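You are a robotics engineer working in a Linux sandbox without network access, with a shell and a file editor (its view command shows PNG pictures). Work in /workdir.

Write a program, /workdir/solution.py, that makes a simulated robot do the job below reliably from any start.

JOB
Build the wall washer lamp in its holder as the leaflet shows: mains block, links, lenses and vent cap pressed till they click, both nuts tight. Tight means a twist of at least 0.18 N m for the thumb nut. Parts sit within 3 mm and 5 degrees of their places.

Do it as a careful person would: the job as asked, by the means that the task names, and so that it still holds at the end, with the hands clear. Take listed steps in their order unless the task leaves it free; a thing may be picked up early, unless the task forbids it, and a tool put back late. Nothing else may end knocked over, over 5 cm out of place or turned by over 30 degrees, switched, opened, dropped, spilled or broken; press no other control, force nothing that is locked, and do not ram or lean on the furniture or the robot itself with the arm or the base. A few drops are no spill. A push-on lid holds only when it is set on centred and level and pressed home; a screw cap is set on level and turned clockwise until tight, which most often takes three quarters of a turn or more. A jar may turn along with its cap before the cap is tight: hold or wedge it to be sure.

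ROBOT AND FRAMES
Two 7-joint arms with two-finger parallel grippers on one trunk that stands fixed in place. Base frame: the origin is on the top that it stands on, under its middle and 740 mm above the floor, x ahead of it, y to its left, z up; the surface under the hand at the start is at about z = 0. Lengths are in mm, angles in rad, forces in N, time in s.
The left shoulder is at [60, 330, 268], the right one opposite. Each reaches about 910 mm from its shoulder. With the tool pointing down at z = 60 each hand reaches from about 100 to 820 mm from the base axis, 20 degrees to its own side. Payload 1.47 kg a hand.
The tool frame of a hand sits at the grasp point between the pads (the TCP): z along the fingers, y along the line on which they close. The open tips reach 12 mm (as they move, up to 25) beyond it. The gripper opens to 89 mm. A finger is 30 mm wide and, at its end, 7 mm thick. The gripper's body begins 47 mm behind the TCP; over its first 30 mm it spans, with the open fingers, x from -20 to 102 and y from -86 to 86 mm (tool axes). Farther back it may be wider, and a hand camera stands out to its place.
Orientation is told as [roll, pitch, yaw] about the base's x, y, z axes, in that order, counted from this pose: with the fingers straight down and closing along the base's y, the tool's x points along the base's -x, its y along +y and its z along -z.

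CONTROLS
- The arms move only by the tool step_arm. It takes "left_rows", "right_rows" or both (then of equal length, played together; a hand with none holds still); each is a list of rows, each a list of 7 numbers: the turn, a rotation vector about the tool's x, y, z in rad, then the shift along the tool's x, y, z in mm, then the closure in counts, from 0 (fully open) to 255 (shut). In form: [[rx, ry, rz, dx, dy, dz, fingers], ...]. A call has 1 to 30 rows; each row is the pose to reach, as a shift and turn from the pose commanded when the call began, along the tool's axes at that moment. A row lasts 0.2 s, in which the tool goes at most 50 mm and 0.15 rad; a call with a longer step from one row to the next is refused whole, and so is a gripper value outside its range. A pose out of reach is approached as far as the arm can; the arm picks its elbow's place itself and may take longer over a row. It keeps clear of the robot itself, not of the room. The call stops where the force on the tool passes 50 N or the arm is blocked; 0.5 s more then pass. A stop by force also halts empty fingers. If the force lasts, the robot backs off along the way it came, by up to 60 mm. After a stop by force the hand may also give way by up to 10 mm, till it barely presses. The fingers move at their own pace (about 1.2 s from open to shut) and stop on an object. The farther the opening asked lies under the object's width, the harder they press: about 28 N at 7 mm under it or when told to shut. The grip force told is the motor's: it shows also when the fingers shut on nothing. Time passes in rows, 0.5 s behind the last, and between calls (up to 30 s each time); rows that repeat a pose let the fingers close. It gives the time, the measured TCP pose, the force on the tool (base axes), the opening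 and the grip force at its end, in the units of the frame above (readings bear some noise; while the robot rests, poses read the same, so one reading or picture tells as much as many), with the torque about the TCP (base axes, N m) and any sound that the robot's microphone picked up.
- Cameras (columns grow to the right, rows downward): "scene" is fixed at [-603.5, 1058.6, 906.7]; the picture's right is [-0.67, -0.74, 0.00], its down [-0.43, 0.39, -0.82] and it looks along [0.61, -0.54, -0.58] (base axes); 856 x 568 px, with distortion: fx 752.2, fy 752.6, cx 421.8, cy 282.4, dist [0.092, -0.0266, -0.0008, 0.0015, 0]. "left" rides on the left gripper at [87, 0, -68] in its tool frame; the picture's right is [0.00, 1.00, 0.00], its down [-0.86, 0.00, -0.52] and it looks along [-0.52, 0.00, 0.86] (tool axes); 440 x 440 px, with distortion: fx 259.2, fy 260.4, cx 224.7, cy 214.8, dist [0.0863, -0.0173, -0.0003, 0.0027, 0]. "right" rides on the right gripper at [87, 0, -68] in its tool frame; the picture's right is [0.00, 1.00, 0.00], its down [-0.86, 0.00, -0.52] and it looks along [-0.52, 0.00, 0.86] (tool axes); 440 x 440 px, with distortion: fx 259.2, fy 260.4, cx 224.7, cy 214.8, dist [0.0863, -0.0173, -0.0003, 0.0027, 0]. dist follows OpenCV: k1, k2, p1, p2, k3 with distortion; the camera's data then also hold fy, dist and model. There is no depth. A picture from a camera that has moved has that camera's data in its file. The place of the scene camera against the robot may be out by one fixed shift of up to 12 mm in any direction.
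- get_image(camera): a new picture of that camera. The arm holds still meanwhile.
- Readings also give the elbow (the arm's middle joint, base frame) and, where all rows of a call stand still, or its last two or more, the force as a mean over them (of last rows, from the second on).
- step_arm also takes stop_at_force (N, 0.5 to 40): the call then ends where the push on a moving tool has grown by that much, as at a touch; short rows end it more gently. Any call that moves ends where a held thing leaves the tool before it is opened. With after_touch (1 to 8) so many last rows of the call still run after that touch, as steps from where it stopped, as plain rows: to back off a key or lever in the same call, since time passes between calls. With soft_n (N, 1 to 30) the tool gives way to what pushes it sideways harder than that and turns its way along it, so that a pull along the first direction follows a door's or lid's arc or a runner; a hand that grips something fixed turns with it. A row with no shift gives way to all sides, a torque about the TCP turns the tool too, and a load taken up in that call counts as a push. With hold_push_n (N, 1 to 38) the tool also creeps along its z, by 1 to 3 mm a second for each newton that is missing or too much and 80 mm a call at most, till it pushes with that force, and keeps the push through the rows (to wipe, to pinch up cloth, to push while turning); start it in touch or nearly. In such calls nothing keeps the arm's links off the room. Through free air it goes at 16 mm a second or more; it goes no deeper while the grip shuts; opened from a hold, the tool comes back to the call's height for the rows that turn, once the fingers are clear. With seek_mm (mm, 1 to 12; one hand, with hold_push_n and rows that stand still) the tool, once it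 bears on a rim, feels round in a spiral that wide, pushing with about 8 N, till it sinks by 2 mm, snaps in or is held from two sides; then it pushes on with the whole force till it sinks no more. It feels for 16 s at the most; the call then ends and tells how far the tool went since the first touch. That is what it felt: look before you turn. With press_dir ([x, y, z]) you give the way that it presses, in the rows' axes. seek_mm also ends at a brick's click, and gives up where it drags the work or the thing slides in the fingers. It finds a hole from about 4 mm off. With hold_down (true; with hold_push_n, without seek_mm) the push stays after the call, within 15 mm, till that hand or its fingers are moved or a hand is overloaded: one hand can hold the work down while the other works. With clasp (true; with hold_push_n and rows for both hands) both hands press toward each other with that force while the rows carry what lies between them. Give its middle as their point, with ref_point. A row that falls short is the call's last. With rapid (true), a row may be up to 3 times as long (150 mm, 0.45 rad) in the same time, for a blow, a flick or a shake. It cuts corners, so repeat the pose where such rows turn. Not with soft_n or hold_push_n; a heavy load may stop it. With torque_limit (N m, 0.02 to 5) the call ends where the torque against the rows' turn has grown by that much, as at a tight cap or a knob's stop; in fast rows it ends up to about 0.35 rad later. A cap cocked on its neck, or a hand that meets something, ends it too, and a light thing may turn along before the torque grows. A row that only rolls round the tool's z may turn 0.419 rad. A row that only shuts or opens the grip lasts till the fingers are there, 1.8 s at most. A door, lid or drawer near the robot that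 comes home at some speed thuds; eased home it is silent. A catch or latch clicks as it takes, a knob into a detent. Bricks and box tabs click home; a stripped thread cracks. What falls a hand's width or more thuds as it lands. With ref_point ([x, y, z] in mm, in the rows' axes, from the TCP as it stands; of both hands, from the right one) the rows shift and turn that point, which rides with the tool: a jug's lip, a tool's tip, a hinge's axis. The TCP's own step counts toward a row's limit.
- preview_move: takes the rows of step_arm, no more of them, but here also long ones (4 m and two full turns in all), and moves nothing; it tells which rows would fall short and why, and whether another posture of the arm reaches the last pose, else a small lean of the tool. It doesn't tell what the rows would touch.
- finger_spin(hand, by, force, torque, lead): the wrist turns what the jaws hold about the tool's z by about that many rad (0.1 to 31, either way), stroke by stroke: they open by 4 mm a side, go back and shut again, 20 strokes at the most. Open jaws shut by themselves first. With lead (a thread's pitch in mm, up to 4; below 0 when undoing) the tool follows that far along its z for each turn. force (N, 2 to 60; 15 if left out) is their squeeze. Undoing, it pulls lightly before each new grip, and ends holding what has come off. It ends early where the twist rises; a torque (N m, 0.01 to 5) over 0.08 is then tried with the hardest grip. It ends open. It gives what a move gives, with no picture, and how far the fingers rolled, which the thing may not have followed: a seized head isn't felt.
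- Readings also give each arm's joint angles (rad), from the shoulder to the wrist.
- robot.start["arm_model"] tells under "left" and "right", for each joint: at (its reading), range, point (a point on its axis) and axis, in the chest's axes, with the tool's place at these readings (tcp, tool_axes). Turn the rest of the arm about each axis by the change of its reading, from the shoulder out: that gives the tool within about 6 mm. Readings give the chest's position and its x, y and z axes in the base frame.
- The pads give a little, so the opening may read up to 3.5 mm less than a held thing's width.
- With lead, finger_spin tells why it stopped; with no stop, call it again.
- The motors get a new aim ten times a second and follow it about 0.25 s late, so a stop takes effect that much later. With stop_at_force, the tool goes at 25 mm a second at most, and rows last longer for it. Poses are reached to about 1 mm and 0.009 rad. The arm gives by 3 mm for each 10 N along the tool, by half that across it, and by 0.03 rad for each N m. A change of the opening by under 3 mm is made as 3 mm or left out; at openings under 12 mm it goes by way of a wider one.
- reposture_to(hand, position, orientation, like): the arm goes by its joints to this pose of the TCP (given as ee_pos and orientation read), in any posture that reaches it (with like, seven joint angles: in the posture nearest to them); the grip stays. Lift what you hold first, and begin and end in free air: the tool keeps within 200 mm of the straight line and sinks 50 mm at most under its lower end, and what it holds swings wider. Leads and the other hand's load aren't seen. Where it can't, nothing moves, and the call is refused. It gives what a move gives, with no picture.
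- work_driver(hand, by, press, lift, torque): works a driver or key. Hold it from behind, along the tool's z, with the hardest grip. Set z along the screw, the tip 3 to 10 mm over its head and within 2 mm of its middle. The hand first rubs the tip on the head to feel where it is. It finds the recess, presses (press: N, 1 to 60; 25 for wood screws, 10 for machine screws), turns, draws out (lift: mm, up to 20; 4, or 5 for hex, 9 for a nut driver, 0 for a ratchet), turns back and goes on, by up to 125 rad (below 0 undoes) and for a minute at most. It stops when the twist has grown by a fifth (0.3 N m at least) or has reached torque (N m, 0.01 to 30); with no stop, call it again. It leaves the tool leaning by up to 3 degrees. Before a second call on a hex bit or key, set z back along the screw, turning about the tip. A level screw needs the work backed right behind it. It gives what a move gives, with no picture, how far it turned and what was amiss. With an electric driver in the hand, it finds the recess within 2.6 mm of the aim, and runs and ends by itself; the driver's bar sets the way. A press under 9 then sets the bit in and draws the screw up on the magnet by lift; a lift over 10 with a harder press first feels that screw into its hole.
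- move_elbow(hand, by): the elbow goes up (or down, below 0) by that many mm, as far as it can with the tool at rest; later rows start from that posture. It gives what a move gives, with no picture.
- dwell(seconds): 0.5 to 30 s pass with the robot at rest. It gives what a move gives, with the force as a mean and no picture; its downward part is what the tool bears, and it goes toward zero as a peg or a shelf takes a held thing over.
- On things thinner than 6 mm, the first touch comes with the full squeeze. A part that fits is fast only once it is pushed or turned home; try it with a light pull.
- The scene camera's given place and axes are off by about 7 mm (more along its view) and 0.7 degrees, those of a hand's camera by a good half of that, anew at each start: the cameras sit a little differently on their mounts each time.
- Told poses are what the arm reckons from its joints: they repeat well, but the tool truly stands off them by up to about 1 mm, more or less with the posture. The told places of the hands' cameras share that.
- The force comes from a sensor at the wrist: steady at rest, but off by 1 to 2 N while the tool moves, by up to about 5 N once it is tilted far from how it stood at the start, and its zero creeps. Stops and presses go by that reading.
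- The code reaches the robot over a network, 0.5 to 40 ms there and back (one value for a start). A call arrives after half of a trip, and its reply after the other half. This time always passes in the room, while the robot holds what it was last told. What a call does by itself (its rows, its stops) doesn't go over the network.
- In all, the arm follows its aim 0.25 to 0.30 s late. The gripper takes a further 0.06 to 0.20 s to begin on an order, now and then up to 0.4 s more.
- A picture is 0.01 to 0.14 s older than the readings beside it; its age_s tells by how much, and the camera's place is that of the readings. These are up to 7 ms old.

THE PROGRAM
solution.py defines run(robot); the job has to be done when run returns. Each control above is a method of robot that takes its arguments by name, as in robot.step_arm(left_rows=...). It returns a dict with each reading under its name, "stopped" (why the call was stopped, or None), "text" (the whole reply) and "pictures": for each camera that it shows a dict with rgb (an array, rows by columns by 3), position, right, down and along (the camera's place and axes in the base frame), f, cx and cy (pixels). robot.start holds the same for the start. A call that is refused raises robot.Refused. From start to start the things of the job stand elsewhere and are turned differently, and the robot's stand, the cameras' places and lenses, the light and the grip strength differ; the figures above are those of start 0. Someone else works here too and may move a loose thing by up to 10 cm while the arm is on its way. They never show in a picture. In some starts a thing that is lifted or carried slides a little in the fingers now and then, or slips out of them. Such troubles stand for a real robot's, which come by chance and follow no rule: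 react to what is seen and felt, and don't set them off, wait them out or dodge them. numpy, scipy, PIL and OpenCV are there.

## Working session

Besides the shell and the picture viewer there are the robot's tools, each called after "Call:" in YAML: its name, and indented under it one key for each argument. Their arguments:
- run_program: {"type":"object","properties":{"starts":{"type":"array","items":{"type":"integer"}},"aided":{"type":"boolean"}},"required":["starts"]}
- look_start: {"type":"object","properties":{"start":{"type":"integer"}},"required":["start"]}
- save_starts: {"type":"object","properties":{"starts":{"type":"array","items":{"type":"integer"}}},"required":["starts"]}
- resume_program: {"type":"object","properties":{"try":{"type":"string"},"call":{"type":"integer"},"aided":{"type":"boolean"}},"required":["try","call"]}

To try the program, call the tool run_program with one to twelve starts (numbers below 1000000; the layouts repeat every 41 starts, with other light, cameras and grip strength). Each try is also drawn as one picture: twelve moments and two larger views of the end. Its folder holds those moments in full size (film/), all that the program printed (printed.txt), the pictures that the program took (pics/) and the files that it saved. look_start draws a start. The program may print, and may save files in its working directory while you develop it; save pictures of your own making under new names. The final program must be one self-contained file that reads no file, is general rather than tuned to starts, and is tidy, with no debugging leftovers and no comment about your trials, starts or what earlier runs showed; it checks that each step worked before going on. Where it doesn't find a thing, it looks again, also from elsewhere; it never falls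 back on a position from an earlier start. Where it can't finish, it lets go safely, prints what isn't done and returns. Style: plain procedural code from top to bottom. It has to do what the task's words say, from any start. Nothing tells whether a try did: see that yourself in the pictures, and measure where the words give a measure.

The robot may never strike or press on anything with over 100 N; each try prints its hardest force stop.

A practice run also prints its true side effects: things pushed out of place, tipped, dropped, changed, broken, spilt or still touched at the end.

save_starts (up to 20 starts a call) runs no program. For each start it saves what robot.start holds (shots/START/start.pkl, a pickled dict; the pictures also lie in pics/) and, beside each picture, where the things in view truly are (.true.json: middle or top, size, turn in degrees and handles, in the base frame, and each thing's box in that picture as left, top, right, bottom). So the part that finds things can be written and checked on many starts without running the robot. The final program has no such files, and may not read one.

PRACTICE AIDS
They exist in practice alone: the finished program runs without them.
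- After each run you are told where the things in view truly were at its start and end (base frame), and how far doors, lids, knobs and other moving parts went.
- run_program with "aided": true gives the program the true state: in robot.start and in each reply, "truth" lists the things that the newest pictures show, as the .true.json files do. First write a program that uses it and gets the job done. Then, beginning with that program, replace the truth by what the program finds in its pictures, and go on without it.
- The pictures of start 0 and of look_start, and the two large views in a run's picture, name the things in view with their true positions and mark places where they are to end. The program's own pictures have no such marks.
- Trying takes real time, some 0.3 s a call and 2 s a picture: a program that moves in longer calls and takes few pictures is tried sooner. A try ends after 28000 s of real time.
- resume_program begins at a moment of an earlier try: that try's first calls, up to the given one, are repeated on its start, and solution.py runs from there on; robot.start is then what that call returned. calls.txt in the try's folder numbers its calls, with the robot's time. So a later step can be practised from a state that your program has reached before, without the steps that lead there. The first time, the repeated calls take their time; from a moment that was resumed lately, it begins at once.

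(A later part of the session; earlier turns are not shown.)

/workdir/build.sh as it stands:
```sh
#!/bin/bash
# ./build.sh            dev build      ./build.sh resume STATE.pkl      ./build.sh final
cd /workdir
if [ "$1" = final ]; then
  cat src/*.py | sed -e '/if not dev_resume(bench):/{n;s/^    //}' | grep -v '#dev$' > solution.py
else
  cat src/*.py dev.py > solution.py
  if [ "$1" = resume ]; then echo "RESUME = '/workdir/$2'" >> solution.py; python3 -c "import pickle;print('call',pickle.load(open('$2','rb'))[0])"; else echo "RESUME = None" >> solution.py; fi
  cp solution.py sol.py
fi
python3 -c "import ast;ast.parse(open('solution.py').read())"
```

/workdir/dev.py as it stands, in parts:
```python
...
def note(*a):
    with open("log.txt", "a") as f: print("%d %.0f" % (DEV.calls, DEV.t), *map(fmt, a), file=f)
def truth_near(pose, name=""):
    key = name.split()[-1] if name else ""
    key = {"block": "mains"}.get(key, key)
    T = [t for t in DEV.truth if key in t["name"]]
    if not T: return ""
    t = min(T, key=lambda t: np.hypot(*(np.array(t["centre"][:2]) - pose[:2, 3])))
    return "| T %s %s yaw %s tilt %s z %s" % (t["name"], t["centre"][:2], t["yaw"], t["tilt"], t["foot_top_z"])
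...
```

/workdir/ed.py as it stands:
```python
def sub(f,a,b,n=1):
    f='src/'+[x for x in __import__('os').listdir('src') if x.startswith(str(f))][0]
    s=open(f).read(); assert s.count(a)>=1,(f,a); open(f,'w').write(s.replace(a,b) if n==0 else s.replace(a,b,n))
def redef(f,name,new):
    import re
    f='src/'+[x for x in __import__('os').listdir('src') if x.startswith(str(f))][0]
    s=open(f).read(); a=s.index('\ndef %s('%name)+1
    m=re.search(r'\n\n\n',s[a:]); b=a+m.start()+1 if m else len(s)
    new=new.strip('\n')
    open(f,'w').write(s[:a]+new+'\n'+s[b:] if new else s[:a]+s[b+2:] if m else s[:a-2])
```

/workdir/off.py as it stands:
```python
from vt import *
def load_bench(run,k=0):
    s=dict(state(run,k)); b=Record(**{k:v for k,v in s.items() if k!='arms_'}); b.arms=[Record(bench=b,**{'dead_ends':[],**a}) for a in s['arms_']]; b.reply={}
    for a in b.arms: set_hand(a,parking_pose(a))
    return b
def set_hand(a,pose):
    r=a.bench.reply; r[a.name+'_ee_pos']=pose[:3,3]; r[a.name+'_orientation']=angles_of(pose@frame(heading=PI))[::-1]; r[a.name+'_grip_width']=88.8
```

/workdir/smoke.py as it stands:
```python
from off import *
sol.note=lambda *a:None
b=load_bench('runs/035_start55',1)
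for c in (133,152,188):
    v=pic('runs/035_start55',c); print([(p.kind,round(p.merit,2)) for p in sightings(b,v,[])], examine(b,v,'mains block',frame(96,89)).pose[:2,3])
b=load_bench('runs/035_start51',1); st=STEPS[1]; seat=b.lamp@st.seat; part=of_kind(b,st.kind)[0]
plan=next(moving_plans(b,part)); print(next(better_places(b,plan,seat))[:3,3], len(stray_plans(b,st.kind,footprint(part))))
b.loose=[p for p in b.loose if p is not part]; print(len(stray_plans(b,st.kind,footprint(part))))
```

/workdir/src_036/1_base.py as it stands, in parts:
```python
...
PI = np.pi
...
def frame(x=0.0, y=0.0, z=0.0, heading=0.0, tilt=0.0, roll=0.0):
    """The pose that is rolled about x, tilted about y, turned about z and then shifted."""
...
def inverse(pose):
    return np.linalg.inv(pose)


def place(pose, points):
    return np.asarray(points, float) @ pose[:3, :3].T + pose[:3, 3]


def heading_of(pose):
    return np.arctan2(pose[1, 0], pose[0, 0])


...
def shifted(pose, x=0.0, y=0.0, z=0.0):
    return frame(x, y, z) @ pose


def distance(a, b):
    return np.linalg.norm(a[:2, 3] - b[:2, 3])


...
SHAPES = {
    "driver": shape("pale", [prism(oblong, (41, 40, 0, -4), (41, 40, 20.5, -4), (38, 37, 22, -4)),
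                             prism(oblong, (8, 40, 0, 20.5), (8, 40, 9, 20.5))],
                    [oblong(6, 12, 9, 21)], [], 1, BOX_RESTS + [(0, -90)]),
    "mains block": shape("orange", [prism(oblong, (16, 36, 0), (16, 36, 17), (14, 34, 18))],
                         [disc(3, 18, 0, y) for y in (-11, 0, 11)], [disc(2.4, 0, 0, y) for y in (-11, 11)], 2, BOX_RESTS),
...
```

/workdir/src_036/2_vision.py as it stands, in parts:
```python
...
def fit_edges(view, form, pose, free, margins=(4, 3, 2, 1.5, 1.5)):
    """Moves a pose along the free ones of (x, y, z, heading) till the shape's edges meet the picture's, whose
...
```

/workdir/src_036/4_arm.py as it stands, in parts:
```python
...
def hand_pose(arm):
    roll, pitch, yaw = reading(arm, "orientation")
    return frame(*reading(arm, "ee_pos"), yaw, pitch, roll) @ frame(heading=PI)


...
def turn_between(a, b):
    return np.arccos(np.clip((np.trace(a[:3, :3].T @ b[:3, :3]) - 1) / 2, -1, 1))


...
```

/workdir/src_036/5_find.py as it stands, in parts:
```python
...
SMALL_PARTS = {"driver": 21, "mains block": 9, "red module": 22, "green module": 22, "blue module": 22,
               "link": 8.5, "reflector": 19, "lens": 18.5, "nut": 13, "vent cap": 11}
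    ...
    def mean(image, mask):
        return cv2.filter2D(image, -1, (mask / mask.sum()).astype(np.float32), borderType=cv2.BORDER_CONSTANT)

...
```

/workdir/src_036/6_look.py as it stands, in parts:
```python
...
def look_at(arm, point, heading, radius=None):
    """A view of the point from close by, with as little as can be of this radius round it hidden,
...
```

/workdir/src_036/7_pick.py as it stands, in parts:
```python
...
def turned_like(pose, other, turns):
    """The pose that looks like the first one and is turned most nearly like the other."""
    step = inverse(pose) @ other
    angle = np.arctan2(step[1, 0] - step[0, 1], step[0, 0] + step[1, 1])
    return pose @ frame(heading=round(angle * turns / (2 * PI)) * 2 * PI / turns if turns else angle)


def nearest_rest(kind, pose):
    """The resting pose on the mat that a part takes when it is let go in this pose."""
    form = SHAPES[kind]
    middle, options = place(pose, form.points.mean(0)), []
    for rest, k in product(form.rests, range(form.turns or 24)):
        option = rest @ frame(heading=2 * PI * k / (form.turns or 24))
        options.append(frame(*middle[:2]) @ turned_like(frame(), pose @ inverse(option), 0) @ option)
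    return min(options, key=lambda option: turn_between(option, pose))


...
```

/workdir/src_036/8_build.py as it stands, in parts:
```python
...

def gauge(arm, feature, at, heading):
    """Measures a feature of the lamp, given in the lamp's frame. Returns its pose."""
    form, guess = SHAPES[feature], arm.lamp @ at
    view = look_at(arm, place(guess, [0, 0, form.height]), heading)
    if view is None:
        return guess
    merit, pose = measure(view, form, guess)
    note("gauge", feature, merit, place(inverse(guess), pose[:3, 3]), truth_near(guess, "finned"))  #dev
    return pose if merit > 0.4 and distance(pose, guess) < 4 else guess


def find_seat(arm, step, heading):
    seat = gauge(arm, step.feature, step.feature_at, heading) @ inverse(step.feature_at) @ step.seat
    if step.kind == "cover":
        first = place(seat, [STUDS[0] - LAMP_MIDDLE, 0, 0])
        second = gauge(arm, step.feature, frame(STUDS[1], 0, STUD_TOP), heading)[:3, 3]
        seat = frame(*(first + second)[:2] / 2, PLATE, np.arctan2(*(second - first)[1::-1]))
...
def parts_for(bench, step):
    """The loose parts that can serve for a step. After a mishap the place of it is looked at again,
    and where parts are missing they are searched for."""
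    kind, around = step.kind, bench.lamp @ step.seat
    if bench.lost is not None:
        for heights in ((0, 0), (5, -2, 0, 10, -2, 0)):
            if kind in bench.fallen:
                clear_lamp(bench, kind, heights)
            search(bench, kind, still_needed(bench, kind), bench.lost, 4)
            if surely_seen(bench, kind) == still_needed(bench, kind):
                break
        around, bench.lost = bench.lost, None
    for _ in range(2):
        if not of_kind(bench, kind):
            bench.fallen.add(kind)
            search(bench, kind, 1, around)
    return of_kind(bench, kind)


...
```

```bash
cd /workdir && python3 - <<'EOF'
from ed import *
redef(6,'measure','''
def measure(view, form, guess):
    """Fits a shape that lies within some mm of the guess, keeping its heading. Returns (merit, pose)."""
    fits = [fit_edges(view, form, guess @ frame(x, y), (0, 1), (3, 2, 1.5, 1.5))
            for x, y in product(np.arange(-4.5, 5, 1.5), np.arange(-7.5, 8, 1.5))]
    return max(((0.6 * outline + 0.4 * marks - 0.02 * distance(pose, guess), pose) for pose, outline, marks in fits),
               key=lambda fit: fit[0])
''')
redef(8,'gauge','''
def gauge(arm, feature, at, heading):
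    """Measures a feature of the lamp, given in the lamp's frame, from one place after another till it shows
    clearly. Returns its pose, or else where it should lie by the lamp's dots, to be found by touch."""
    form, guess = SHAPES[feature], arm.lamp @ at
    for _ in range(3):
        view = look_at(arm, place(guess, [0, 0, form.height]), heading)
        if view is None:
            break
        merit, pose = measure(view, form, guess)
        note("gauge", feature, merit, place(inverse(guess), pose[:3, 3]), truth_near(guess, "finned"))  #dev
        if merit > 0.5:
            return pose
        arm.dead_ends.append(hand_pose(arm))
    return guess
''')
redef(7,'nearest_rest','''
def nearest_rest(kind, pose):
    """The resting pose on the mat that a part takes when it is let go in this pose."""
    form, turns = SHAPES[kind], SHAPES[kind].turns or 24
    rests = [rest @ frame(heading=2 * PI * k / turns) for rest, k in product(form.rests, range(turns))]
    rest = min((turned_like(frame(), pose @ inverse(rest), 0) @ rest for rest in rests), key=lambda rest: turn_between(rest, pose))
    return shifted(rest, *(place(pose, form.points) - place(rest, form.points)).mean(0)[:2])
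''')
sub(8,"for heights in ((0, 0), (5, -2, 0, 10, -2, 0)):","for heights in ((0, 0) if kind in SMALL_PARTS else (), (5, -2, 0, 10, -2, 0)):")
EOF
grep -n "measure(" src/*.py; ./build.sh && python3 smoke.py && python3 - <<'EOF'
from off import *
for k in ('cover','driver','nut','link'):
    p=frame(300,100,3,0.7,0.05); print(k,nearest_rest(k,p)[:3,3],heading_of(nearest_rest(k,p)))
p=frame(300,100,20,0.7,1.3); r=nearest_rest('driver',p); print(r,place(p,SHAPES['driver'].points).mean(0),place(r,SHAPES['driver'].points).mean(0))
EOF
cat dev.py
```

```text
src/6_look.py:83:def measure(view, form, guess):
src/8_build.py:16:        merit, pose = measure(view, form, guess)
[('mains block', np.float64(0.99)), ('lens', np.float64(0.57))] [96.58 88.1 ]
[('mains block', np.float64(0.99)), ('lens', np.float64(0.63))] [96.53 88.42]
[('mains block', np.float64(0.99)), ('lens', np.float64(0.59))] [96.72 88.02]
[410.   490.    27.04] 0
38
cover [301.73 101.45   0.  ] 0.7
driver [300.39 100.33   0.  ] 0.7
nut [300.29 100.24   0.  ] 0.7
link [300.35 100.29   0.  ] 0.7
[[  0.76  -0.64   0.   304.34]
 [  0.64   0.76   0.   103.66]
 [  0.     0.     1.     0.  ]
 [  0.     0.     0.     1.  ]] [308.78 107.39  17.17] [308.78 107.39  10.3 ]


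# ---- dev hooks
import os, pickle, time, traceback, glob
np.set_printoptions(precision=2, suppress=True, linewidth=250)
DEV = Record(always_slide=False, calls=0, truth=[], t=0.0, t0=time.time())
def fmt(a):
    if isinstance(a, (float, np.floating)): return "%.2f" % a
    if isinstance(a, (list, tuple)): return "(" + " ".join(fmt(x) for x in a) + ")"
    return str(a)
def note(*a):
    with open("log.txt", "a") as f: print("%d %.0f" % (DEV.calls, DEV.t), *map(fmt, a), file=f)
def truth_near(pose, name=""):
    key = name.split()[-1] if name else ""
    key = {"block": "mains"}.get(key, key)
    T = [t for t in DEV.truth if key in t["name"]]
    if not T: return ""
    t = min(T, key=lambda t: np.hypot(*(np.array(t["centre"][:2]) - pose[:2, 3])))
    return "| T %s %s yaw %s tilt %s z %s" % (t["name"], t["centre"][:2], t["yaw"], t["tilt"], t["foot_top_z"])
def truth_off(pose, kind):
    key = {"block": "mains"}.get(kind.split()[-1], kind.split()[-1])
    T = [t for t in DEV.truth if key in t["name"]]
    if not T: return ""
    c = place(pose, [-4.5 * (kind == "cover"), 0, SHAPES[kind].height / 2])
    t = min(T, key=lambda t: np.linalg.norm(np.array(t["centre"]) - c))
    d = (np.array(t["centre"]) - c) @ pose[:3, :3]
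    if np.linalg.norm(d) > 22: return "| no truth"
    turn = np.degrees(wrap(2 * (np.radians(t["yaw"]) - heading_of(pose))) / 2) if SHAPES[kind].turns else 0
    lean = np.degrees(lean_of(pose))
    return "| off %s turn %.0f tilt %s%s" % (d.round(1), turn if lean < 5 else 0, t["tilt"], " SLIP" if np.linalg.norm(d) > 3.2 or abs(t["tilt"] - lean) > 2.5 else "")
class Spy:
    def __init__(s, r): s.r = r; s.start = r.start; s.Refused = r.Refused
    def __getattr__(s, n):
        f = getattr(s.r, n)
        def g(**k):
            DEV.calls += 1
            r = f(**k)
            DEV.t = r.get("t", DEV.t)
            if n == "get_image":
                DEV.truth = r.get("truth", [])
                if DEV.truth:
                    with open("truth.txt", "a") as o: print(repr((DEV.calls, DEV.truth)), file=o)
            h = [l for l in r["text"].splitlines() if l.startswith("heard") and "snap" not in l]
            if h or (r.get("stopped") and "as much as was asked" not in r["stopped"]): note("!!", n, h, r.get("stopped"))
            return r
        return g
def dev_checkpoint(bench):
    keep = {k: v for k, v in vars(bench).items() if k not in ("robot", "reply", "arms", "overview")}
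    keep["arms_"] = [{k: v for k, v in vars(a).items() if k != "bench"} for a in bench.arms]
    pickle.dump((DEV.calls, keep), open("state_%02d.pkl" % len(bench.built), "wb"))
    note("checkpoint", len(bench.built), "real", round(time.time() - DEV.t0))
def dev_resume(bench):
    if not RESUME: return False
    DEV.calls, keep = pickle.load(open(RESUME, "rb"))
    note("resumed")
    for a, d in zip(bench.arms, keep.pop("arms_")): vars(a).update(d)
    vars(bench).update(keep)
    if len(bench.tall) < 9 or bench.tall[0].half[2] > 100: bench.tall = robot_blocks(bench.arms) + bench.tall[5:]
    remember_lamp(min(bench.arms, key=lambda arm: arm.parked))
    return True
_run = run
def run(robot):
    spy = Spy(robot)
    if "arm_model" not in spy.start: spy.start = dict(spy.start, arm_model={s: {"point": [[60, y, 0]]} for s, y in (("left", 330), ("right", -330))})
    try: _run(spy)
    except Exception:
        note(traceback.format_exc()); print(traceback.format_exc()[-600:])
    note("end real", round(time.time() - DEV.t0))
# deliberate drops
DEV.drop_p, DEV.drop_lamp, DEV.drop_kinds, DEV.drop_max = 0.0, 0.5, None, 99
_play, _pick = play, pick
DEV.plan_drop, DEV.rng, DEV.dropped = None, None, []
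def pick(plan):
    if DEV.rng is None: DEV.rng = np.random.RandomState(int(abs(plan.arm.mount[0]) * 1e6) % 100000 + getattr(DEV, "seed", 0))
    kind = plan.part.kind; n = len(plan.arm.bench.built)
    ok = (DEV.drop_kinds is None or kind in DEV.drop_kinds) and len(DEV.dropped) < DEV.drop_max and n not in DEV.dropped and plan.fold == EASY_FOLD and is_upright(plan.part)
    DEV.plan_drop = None
    if ok and DEV.rng.rand() < DEV.drop_p:
        DEV.plan_drop = ("lamp", DEV.rng.uniform(8, 65)) if DEV.rng.rand() < DEV.drop_lamp else ("row", DEV.rng.randint(0, 12))
    _pick(plan)
def play(arm, poses, **options):
    if DEV.plan_drop and arm.held and not options:
        for k, pose in enumerate(poses):
            how, value = DEV.plan_drop
            u, v, z = place(inverse(arm.bench.lamp), (pose @ arm.held.in_hand)[:3, 3])
            if z < 50: continue
            if how == "row": DEV.plan_drop = (how, value - 1)
            if (how == "row" and value <= 0) or (how == "lamp" and abs(v) < value and abs(u + 43) < 180):
                DEV.plan_drop = None; DEV.dropped.append(len(arm.bench.built))
                first = max(k - 18, 0)
                if first: _play(arm, poses[:first])
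                rows = rows_to(arm, (poses + [poses[-1]] * 2)[first:k + 2]); R = rows[arm.name + "_rows"]
                for r in R[k - first:]: r[6] = int(max(255 * (1 - (arm.held.width + 14) / WIDE_OPEN), 0))
                arm.bench.reply = arm.bench.robot.step_arm(**rows)
                note("DELIBERATE", how, arm.held.kind, np.array([u, v, z]))
                return _play(arm, [hand_pose(arm)] * 2 + [hand_pose(arm)] * 2)
    return _play(arm, poses, **options)
```

```bash
cd /workdir && ./build.sh
```

```text
(no output)
```

Call:
run_program:
  starts: [82,84,87,89,90,91,93,94,100,106,107,119]

```text
start 82: the program ran to its end; ended at 1667 s after 892 calls; force stops 0; side effects: none; picture: runs/037_start82/film.png
truly, at the start (base frame, mm): led driver middle [213.0, 584.0, 11.0], turned -165.0 degrees; led module middle [334.0, 586.0, 7.0], turned -68.0 degrees; reflector middle [184.0, -90.0, 10.0], turned -18.0 degrees; led module middle [493.0, 588.0, 7.0], turned 137.0 degrees; reflector middle [173.0, -2.0, 10.0], turned 174.0 degrees; led module middle [195.0, 427.0, 7.0], turned 174.0 degrees; reflector middle [467.0, -93.0, 10.0], turned 117.0 degrees; lamp cover middle [426.0, 157.0, 26.0], turned -98.0 degrees; mains block middle [421.0, 647.0, 9.0], turned -56.0 degrees; bridge link middle [486.0, 437.0, 7.0], turned 60.0 degrees; collimator lens middle [364.0, -65.0, 8.0], turned -46.0 degrees; bridge link middle [192.0, 705.0, 7.0], turned 158.0 degrees; collimator lens middle [579.0, -213.0, 8.0], turned -3.0 degrees; bridge link middle [463.0, 722.0, 7.0], turned -81.0 degrees; collimator lens middle [84.0, -215.0, 8.0], turned -158.0 degrees; thumb nut middle [189.0, 125.0, 9.0], turned 15.0 degrees
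truly, at the end (base frame, mm): lamp cover middle [284.0, 204.0, 49.0], turned -90.0 degrees; collimator lens middle [285.0, 157.0, 57.0], turned -2.0 degrees; collimator lens middle [285.0, 219.0, 57.0], turned -3.0 degrees; collimator lens middle [285.0, 94.0, 57.0], turned -180.0 degrees; thumb nut middle [285.0, 347.0, 75.0], turned 150.0 degrees; thumb nut middle [284.0, 51.0, 75.0], turned 19.0 degrees; vent cap middle [284.0, 290.0, 74.0], turned -168.0 degrees
The lamp is built.

start 84: the program ran to its end; ended at 1712 s after 929 calls; force stops 0; side effects: none; picture: runs/037_start84/film.png
truly, at the start (base frame, mm): led driver middle [483.0, 588.0, 11.0], turned 12.0 degrees; led module middle [157.0, 497.0, 7.0], turned -39.0 degrees; reflector middle [267.0, -17.0, 10.0], turned -121.0 degrees; led module middle [183.0, 679.0, 7.0], turned 100.0 degrees; reflector middle [90.0, 94.0, 10.0], turned -93.0 degrees; led module middle [239.0, 535.0, 7.0], turned 88.0 degrees; reflector middle [502.0, -85.0, 10.0], turned 170.0 degrees; lamp cover middle [447.0, 278.0, 26.0], turned -83.0 degrees; mains block middle [492.0, 724.0, 9.0], turned -111.0 degrees; bridge link middle [316.0, 521.0, 7.0], turned -117.0 degrees; collimator lens middle [121.0, 7.0, 8.0], turned 35.0 degrees; bridge link middle [292.0, 639.0, 7.0], turned -24.0 degrees; collimator lens middle [184.0, -156.0, 8.0], turned -150.0 degrees; bridge link middle [70.0, 558.0, 7.0], turned -133.0 degrees; collimator lens middle [413.0, 28.0, 8.0], turned 142.0 degrees; thumb nut middle [154.0, 201.0, 9.0], turned 43.0 degrees
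truly, at the end (base frame, mm): lamp cover middle [285.0, 305.0, 49.0], turned -90.0 degrees; collimator lens middle [285.0, 259.0, 57.0], turned -29.0 degrees; collimator lens middle [286.0, 197.0, 57.0], turned -172.0 degrees; collimator lens middle [286.0, 320.0, 57.0], turned 97.0 degrees; thumb nut middle [286.0, 153.0, 75.0], turned 148.0 degrees; thumb nut middle [284.0, 449.0, 75.0], turned -126.0 degrees; vent cap middle [285.0, 391.0, 74.0], turned 69.0 degrees
The lamp is built.

start 87: the program ran to its end; ended at 1561 s after 833 calls; force stops 0; side effects: none; picture: runs/037_start87/film.png
truly, at the start (base frame, mm): led driver middle [122.0, 521.0, 11.0], turned -62.0 degrees; led module middle [590.0, 611.0, 7.0], turned 110.0 degrees; reflector middle [426.0, -209.0, 10.0], turned -29.0 degrees; led module middle [454.0, 643.0, 7.0], turned 65.0 degrees; reflector middle [160.0, 221.0, 10.0], turned -174.0 degrees; led module middle [423.0, 553.0, 7.0], turned -11.0 degrees; reflector middle [186.0, 95.0, 10.0], turned -71.0 degrees; lamp cover middle [420.0, 322.0, 26.0], turned -78.0 degrees; mains block middle [192.0, 747.0, 9.0], turned 153.0 degrees; bridge link middle [97.0, 459.0, 7.0], turned -100.0 degrees; collimator lens middle [433.0, -77.0, 8.0], turned 118.0 degrees; bridge link middle [425.0, 797.0, 7.0], turned -23.0 degrees; collimator lens middle [550.0, -114.0, 8.0], turned -151.0 degrees; bridge link middle [333.0, 667.0, 7.0], turned 0.0 degrees; collimator lens middle [330.0, -14.0, 8.0], turned 136.0 degrees; thumb nut middle [290.0, -73.0, 9.0], turned 80.0 degrees
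truly, at the end (base frame, mm): lamp cover middle [285.0, 304.0, 49.0], turned -90.0 degrees; collimator lens middle [285.0, 195.0, 57.0], turned 73.0 degrees; collimator lens middle [285.0, 319.0, 57.0], turned 119.0 degrees; collimator lens middle [285.0, 257.0, 57.0], turned 91.0 degrees; thumb nut middle [284.0, 152.0, 75.0], turned -21.0 degrees; thumb nut middle [284.0, 448.0, 75.0], turned -9.0 degrees; vent cap middle [285.0, 390.0, 74.0], turned -54.0 degrees
The lamp is built.

start 89: the program ran to its end; ended at 1568 s after 838 calls; force stops 0; side effects: none; picture: runs/037_start89/film.png
truly, at the start (base frame, mm): led driver middle [288.0, 592.0, 11.0], turned -74.0 degrees; led module middle [170.0, 578.0, 7.0], turned 28.0 degrees; reflector middle [444.0, -89.0, 10.0], turned -45.0 degrees; led module middle [513.0, 599.0, 7.0], turned -138.0 degrees; reflector middle [129.0, 117.0, 10.0], turned -148.0 degrees; led module middle [77.0, 599.0, 7.0], turned -129.0 degrees; reflector middle [117.0, 13.0, 10.0], turned 50.0 degrees; lamp cover middle [432.0, 328.0, 26.0], turned -79.0 degrees; mains block middle [453.0, 751.0, 9.0], turned -67.0 degrees; bridge link middle [465.0, 523.0, 7.0], turned 10.0 degrees; collimator lens middle [443.0, 91.0, 8.0], turned -133.0 degrees; bridge link middle [123.0, 441.0, 7.0], turned -27.0 degrees; collimator lens middle [573.0, -98.0, 8.0], turned 32.0 degrees; bridge link middle [266.0, 753.0, 7.0], turned -110.0 degrees; collimator lens middle [396.0, -6.0, 8.0], turned -87.0 degrees; thumb nut middle [338.0, 71.0, 9.0], turned -174.0 degrees
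truly, at the end (base frame, mm): lamp cover middle [286.0, 304.0, 49.0], turned -90.0 degrees; collimator lens middle [286.0, 320.0, 57.0], turned 160.0 degrees; collimator lens middle [286.0, 257.0, 57.0], turned 77.0 degrees; collimator lens middle [286.0, 196.0, 57.0], turned -42.0 degrees; thumb nut middle [285.0, 153.0, 75.0], turned 115.0 degrees; thumb nut middle [285.0, 449.0, 75.0], turned -23.0 degrees; vent cap middle [285.0, 390.0, 74.0], turned -74.0 degrees
The lamp is built.

start 90: the program ran to its end; ended at 1551 s after 841 calls; force stops 0; side effects: none; picture: runs/037_start90/film.png
truly, at the start (base frame, mm): led driver middle [458.0, 484.0, 11.0], turned -96.0 degrees; led module middle [447.0, 596.0, 7.0], turned -19.0 degrees; reflector middle [47.0, -147.0, 10.0], turned -103.0 degrees; led module middle [423.0, 360.0, 7.0], turned -80.0 degrees; reflector middle [271.0, -346.0, 10.0], turned 150.0 degrees; led module middle [301.0, 370.0, 7.0], turned 35.0 degrees; reflector middle [171.0, 128.0, 10.0], turned 31.0 degrees; lamp cover middle [410.0, 139.0, 26.0], turned -82.0 degrees; mains block middle [192.0, 502.0, 9.0], turned -18.0 degrees; collimator lens middle [116.0, 49.0, 8.0], turned 73.0 degrees; bridge link middle [69.0, 196.0, 7.0], turned -64.0 degrees; collimator lens middle [433.0, -172.0, 8.0], turned 71.0 degrees; bridge link middle [359.0, 475.0, 7.0], turned -74.0 degrees; collimator lens middle [249.0, -218.0, 8.0], turned -101.0 degrees; thumb nut middle [345.0, -140.0, 9.0], turned 165.0 degrees; thumb nut middle [280.0, -138.0, 9.0], turned -35.0 degrees
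truly, at the end (base frame, mm): lamp cover middle [285.0, 105.0, 49.0], turned -90.0 degrees; collimator lens middle [285.0, 58.0, 57.0], turned 118.0 degrees; collimator lens middle [285.0, 120.0, 57.0], turned 27.0 degrees; collimator lens middle [286.0, -5.0, 57.0], turned -124.0 degrees; thumb nut middle [284.0, 248.0, 75.0], turned 119.0 degrees; thumb nut middle [285.0, -48.0, 75.0], turned -80.0 degrees; vent cap middle [284.0, 191.0, 74.0], turned -56.0 degrees
The lamp is built.

start 91: the program ran to its end; ended at 1660 s after 919 calls; force stops 0; side effects: none; picture: runs/037_start91/film.png
truly, at the start (base frame, mm): led driver middle [557.0, 384.0, 11.0], turned -59.0 degrees; led module middle [447.0, 563.0, 7.0], turned -28.0 degrees; reflector middle [183.0, -59.0, 10.0], turned -88.0 degrees; led module middle [439.0, 429.0, 7.0], turned -62.0 degrees; reflector middle [341.0, -299.0, 10.0], turned 122.0 degrees; led module middle [134.0, 94.0, 7.0], turned 25.0 degrees; reflector middle [117.0, -153.0, 10.0], turned -43.0 degrees; lamp cover middle [406.0, 125.0, 26.0], turned -75.0 degrees; mains block middle [345.0, 586.0, 9.0], turned 157.0 degrees; bridge link middle [131.0, 207.0, 7.0], turned -62.0 degrees; collimator lens middle [116.0, -33.0, 8.0], turned -15.0 degrees; bridge link middle [56.0, 207.0, 7.0], turned 22.0 degrees; collimator lens middle [268.0, -164.0, 8.0], turned -89.0 degrees; collimator lens middle [432.0, -144.0, 8.0], turned 78.0 degrees; thumb nut middle [462.0, -239.0, 9.0], turned 107.0 degrees; thumb nut middle [478.0, -307.0, 9.0], turned 58.0 degrees
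truly, at the end (base frame, mm): lamp cover middle [285.0, 103.0, 49.0], turned -90.0 degrees; collimator lens middle [285.0, 56.0, 57.0], turned -60.0 degrees; collimator lens middle [286.0, -6.0, 57.0], turned -112.0 degrees; collimator lens middle [286.0, 118.0, 57.0], turned 33.0 degrees; thumb nut middle [285.0, 248.0, 75.0], turned 152.0 degrees; thumb nut middle [285.0, -48.0, 75.0], turned 85.0 degrees; vent cap middle [285.0, 189.0, 74.0], turned 33.0 degrees
The lamp is built.

start 93: the program ran to its end; ended at 1674 s after 916 calls; force stops 0; side effects: none; picture: runs/037_start93/film.png
truly, at the start (base frame, mm): led driver middle [220.0, 220.0, 11.0], turned 159.0 degrees; led module middle [490.0, 104.0, 7.0], turned -50.0 degrees; reflector middle [552.0, -564.0, 10.0], turned -80.0 degrees; led module middle [406.0, 164.0, 7.0], turned 65.0 degrees; reflector middle [345.0, -549.0, 10.0], turned 41.0 degrees; reflector middle [453.0, -504.0, 10.0], turned -94.0 degrees; lamp cover middle [397.0, -104.0, 26.0], turned -91.0 degrees; mains block middle [134.0, 40.0, 9.0], turned -13.0 degrees; bridge link middle [195.0, 140.0, 7.0], turned 165.0 degrees; bridge link middle [451.0, 297.0, 7.0], turned -174.0 degrees; collimator lens middle [403.0, -435.0, 8.0], turned 116.0 degrees; bridge link middle [276.0, 305.0, 7.0], turned 67.0 degrees; thumb nut middle [178.0, -438.0, 9.0], turned 51.0 degrees; thumb nut middle [174.0, -637.0, 9.0], turned -135.0 degrees; vent cap middle [384.0, -632.0, 8.0], turned 48.0 degrees; finned lamp base middle [285.0, -200.0, 44.0], turned -90.0 degrees
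truly, at the end (base frame, mm): lamp cover middle [285.0, -195.0, 49.0], turned -90.0 degrees; collimator lens middle [286.0, -243.0, 57.0], turned -134.0 degrees; collimator lens middle [284.0, -182.0, 57.0], turned -131.0 degrees; collimator lens middle [285.0, -306.0, 57.0], turned -133.0 degrees; thumb nut middle [285.0, -348.0, 75.0], turned -15.0 degrees; thumb nut middle [284.0, -52.0, 75.0], turned -2.0 degrees; vent cap middle [285.0, -109.0, 74.0], turned -177.0 degrees
The lamp is built.

start 94: the program ran to its end; ended at 1613 s after 881 calls; force stops 0; side effects: none; picture: runs/037_start94/film.png
truly, at the start (base frame, mm): led driver middle [176.0, 452.0, 11.0], turned 179.0 degrees; led module middle [597.0, 545.0, 7.0], turned 110.0 degrees; reflector middle [451.0, 13.0, 10.0], turned -15.0 degrees; led module middle [306.0, 435.0, 7.0], turned -12.0 degrees; reflector middle [312.0, -108.0, 10.0], turned -39.0 degrees; led module middle [47.0, 537.0, 7.0], turned 145.0 degrees; reflector middle [375.0, -16.0, 10.0], turned 56.0 degrees; lamp cover middle [429.0, 278.0, 26.0], turned -104.0 degrees; mains block middle [440.0, 597.0, 9.0], turned 13.0 degrees; bridge link middle [383.0, 629.0, 7.0], turned 60.0 degrees; collimator lens middle [229.0, -27.0, 8.0], turned 61.0 degrees; bridge link middle [266.0, 607.0, 7.0], turned 146.0 degrees; collimator lens middle [347.0, -184.0, 8.0], turned -85.0 degrees; bridge link middle [371.0, 503.0, 7.0], turned -77.0 degrees; collimator lens middle [127.0, 211.0, 8.0], turned 130.0 degrees; thumb nut middle [414.0, -117.0, 9.0], turned -45.0 degrees
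truly, at the end (base frame, mm): lamp cover middle [285.0, 205.0, 49.0], turned -91.0 degrees; collimator lens middle [286.0, 158.0, 57.0], turned 38.0 degrees; collimator lens middle [286.0, 219.0, 57.0], turned -108.0 degrees; collimator lens middle [285.0, 95.0, 57.0], turned 107.0 degrees; thumb nut middle [286.0, 349.0, 75.0], turned 68.0 degrees; thumb nut middle [284.0, 53.0, 75.0], turned 71.0 degrees; vent cap middle [286.0, 291.0, 74.0], turned -50.0 degrees
The lamp is built.

start 100: the program ran to its end; ended at 1698 s after 914 calls; force stops 0; side effects: none; picture: runs/037_start100/film.png
truly, at the start (base frame, mm): led driver middle [560.0, 527.0, 11.0], turned 175.0 degrees; led module middle [164.0, 411.0, 7.0], turned 116.0 degrees; reflector middle [91.0, -60.0, 10.0], turned 145.0 degrees; led module middle [197.0, 537.0, 7.0], turned -73.0 degrees; reflector middle [204.0, -380.0, 10.0], turned -129.0 degrees; led module middle [156.0, 206.0, 7.0], turned 47.0 degrees; reflector middle [418.0, -167.0, 10.0], turned 165.0 degrees; lamp cover middle [431.0, 38.0, 26.0], turned -86.0 degrees; mains block middle [408.0, 363.0, 9.0], turned -108.0 degrees; bridge link middle [424.0, 477.0, 7.0], turned -138.0 degrees; collimator lens middle [349.0, -391.0, 8.0], turned 171.0 degrees; bridge link middle [278.0, 401.0, 7.0], turned -166.0 degrees; collimator lens middle [313.0, -260.0, 8.0], turned -51.0 degrees; bridge link middle [488.0, 383.0, 7.0], turned -114.0 degrees; collimator lens middle [209.0, -217.0, 8.0], turned -4.0 degrees; thumb nut middle [285.0, -125.0, 9.0], turned -178.0 degrees
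truly, at the end (base frame, mm): lamp cover middle [285.0, 105.0, 49.0], turned -91.0 degrees; collimator lens middle [286.0, 119.0, 57.0], turned -78.0 degrees; collimator lens middle [286.0, 57.0, 57.0], turned -74.0 degrees; collimator lens middle [286.0, -4.0, 57.0], turned -26.0 degrees; thumb nut middle [286.0, 248.0, 75.0], turned 137.0 degrees; thumb nut middle [285.0, -48.0, 75.0], turned -41.0 degrees; vent cap middle [286.0, 191.0, 74.0], turned -43.0 degrees
The lamp is built.

start 106: the program ran to its end; ended at 1828 s after 1015 calls; force stops 0; side effects: none; picture: runs/037_start106/film.png
truly, at the start (base frame, mm): led driver middle [262.0, 346.0, 11.0], turned -56.0 degrees; led module middle [162.0, 359.0, 7.0], turned 116.0 degrees; reflector middle [467.0, -329.0, 10.0], turned 114.0 degrees; led module middle [135.0, 211.0, 7.0], turned -135.0 degrees; reflector middle [72.0, -227.0, 10.0], turned 43.0 degrees; led module middle [100.0, -125.0, 7.0], turned -27.0 degrees; reflector middle [233.0, -329.0, 10.0], turned -90.0 degrees; lamp cover middle [371.0, -77.0, 26.0], turned -106.0 degrees; mains block middle [372.0, 253.0, 9.0], turned -99.0 degrees; bridge link middle [249.0, 200.0, 7.0], turned 59.0 degrees; collimator lens middle [388.0, -447.0, 8.0], turned 172.0 degrees; bridge link middle [204.0, 175.0, 7.0], turned 9.0 degrees; collimator lens middle [307.0, -460.0, 8.0], turned -83.0 degrees; bridge link middle [399.0, 354.0, 7.0], turned -178.0 degrees; collimator lens middle [228.0, -397.0, 8.0], turned -68.0 degrees; thumb nut middle [185.0, -459.0, 9.0], turned 101.0 degrees
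truly, at the end (base frame, mm): led driver middle [235.0, 31.0, 35.0], turned -90.0 degrees; led module middle [235.0, -30.0, 31.0], turned -90.0 degrees; reflector middle [235.0, -30.0, 43.0], turned 114.0 degrees; led module middle [235.0, -93.0, 31.0], turned -90.0 degrees; reflector middle [235.0, -93.0, 43.0], turned -11.0 degrees; led module middle [235.0, -155.0, 31.0], turned -90.0 degrees; reflector middle [235.0, -155.0, 43.0], turned -107.0 degrees; lamp cover middle [235.0, -44.0, 49.0], turned -90.0 degrees; mains block middle [235.0, 75.0, 33.0], turned -90.0 degrees; bridge link middle [234.0, -123.0, 40.0], turned 90.0 degrees; collimator lens middle [235.0, -93.0, 57.0], turned -76.0 degrees; bridge link middle [235.0, -61.0, 40.0], turned -90.0 degrees; collimator lens middle [235.0, -30.0, 57.0], turned 28.0 degrees; bridge link middle [235.0, 1.0, 40.0], turned 91.0 degrees; collimator lens middle [235.0, -155.0, 57.0], turned 45.0 degrees; thumb nut middle [234.0, -197.0, 75.0], turned -98.0 degrees
The lamp is built.

start 107: the program ran to its end; ended at 1766 s after 961 calls; force stops 0; side effects: none; picture: runs/037_start107/film.png
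truly, at the start (base frame, mm): led driver middle [111.0, 28.0, 11.0], turned 124.0 degrees; led module middle [605.0, 128.0, 7.0], turned 32.0 degrees; reflector middle [455.0, -511.0, 10.0], turned -25.0 degrees; led module middle [330.0, 68.0, 7.0], turned -107.0 degrees; reflector middle [352.0, -585.0, 10.0], turned 156.0 degrees; led module middle [221.0, 291.0, 7.0], turned 86.0 degrees; lamp cover middle [442.0, -253.0, 26.0], turned -88.0 degrees; mains block middle [246.0, 54.0, 9.0], turned -135.0 degrees; bridge link middle [327.0, 224.0, 7.0], turned 80.0 degrees; collimator lens middle [387.0, -505.0, 8.0], turned -123.0 degrees; bridge link middle [450.0, 196.0, 7.0], turned 89.0 degrees; collimator lens middle [155.0, -232.0, 8.0], turned -21.0 degrees; bridge link middle [212.0, 155.0, 7.0], turned -174.0 degrees; collimator lens middle [514.0, -612.0, 8.0], turned 1.0 degrees; leaflet middle [616.0, -271.0, 133.0], turned -90.0 degrees; finned lamp base middle [285.0, -200.0, 44.0], turned -90.0 degrees
truly, at the end (base frame, mm): led driver middle [286.0, -118.0, 35.0], turned -90.0 degrees; led module middle [286.0, -181.0, 31.0], turned -90.0 degrees; led module middle [286.0, -243.0, 31.0], turned -90.0 degrees; reflector middle [287.0, -243.0, 43.0], turned -68.0 degrees; led module middle [286.0, -305.0, 31.0], turned 90.0 degrees; reflector middle [287.0, -304.0, 43.0], turned -180.0 degrees; lamp cover middle [286.0, -195.0, 49.0], turned -90.0 degrees; mains block middle [286.0, -76.0, 33.0], turned -90.0 degrees; bridge link middle [285.0, -274.0, 40.0], turned 90.0 degrees; collimator lens middle [287.0, -243.0, 57.0], turned -10.0 degrees; bridge link middle [286.0, -150.0, 40.0], turned 90.0 degrees; collimator lens middle [287.0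, -304.0, 57.0], turned -21.0 degrees; bridge link middle [286.0, -212.0, 40.0], turned 90.0 degrees; collimator lens middle [287.0, -180.0, 57.0], turned 91.0 degrees; thumb nut middle [285.0, -348.0, 75.0], turned 52.0 degrees; thumb nut middle [286.0, -52.0, 75.0], turned 48.0 degrees
The lamp is built.

start 119: the program ran to its end; ended at 1627 s after 869 calls; force stops 0; side effects: none; picture: runs/037_start119/film.png
truly, at the start (base frame, mm): led driver middle [486.0, 494.0, 11.0], turned -95.0 degrees; reflector middle [223.0, -27.0, 10.0], turned -53.0 degrees; led module middle [181.0, 454.0, 7.0], turned 118.0 degrees; reflector middle [273.0, -224.0, 10.0], turned 109.0 degrees; led module middle [160.0, 229.0, 7.0], turned -173.0 degrees; reflector middle [125.0, -127.0, 10.0], turned -37.0 degrees; lamp cover middle [405.0, 230.0, 26.0], turned -82.0 degrees; mains block middle [424.0, 446.0, 9.0], turned -99.0 degrees; bridge link middle [276.0, 530.0, 7.0], turned 86.0 degrees; collimator lens middle [357.0, -155.0, 8.0], turned -113.0 degrees; bridge link middle [240.0, 707.0, 7.0], turned -80.0 degrees; collimator lens middle [426.0, -236.0, 8.0], turned -3.0 degrees; bridge link middle [330.0, 439.0, 7.0], turned -126.0 degrees; collimator lens middle [379.0, -30.0, 8.0], turned -114.0 degrees; thumb nut middle [242.0, -105.0, 9.0], turned 150.0 degrees; thumb nut middle [420.0, -145.0, 9.0], turned -146.0 degrees
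truly, at the end (base frame, mm): lamp cover middle [285.0, 205.0, 49.0], turned -90.0 degrees; collimator lens middle [285.0, 96.0, 57.0], turned -45.0 degrees; collimator lens middle [286.0, 219.0, 57.0], turned 64.0 degrees; collimator lens middle [285.0, 157.0, 57.0], turned -69.0 degrees; thumb nut middle [284.0, 52.0, 75.0], turned 108.0 degrees; thumb nut middle [285.0, 348.0, 75.0], turned -35.0 degrees; vent cap middle [285.0, 291.0, 74.0], turned 128.0 degrees
The lamp is built.
```

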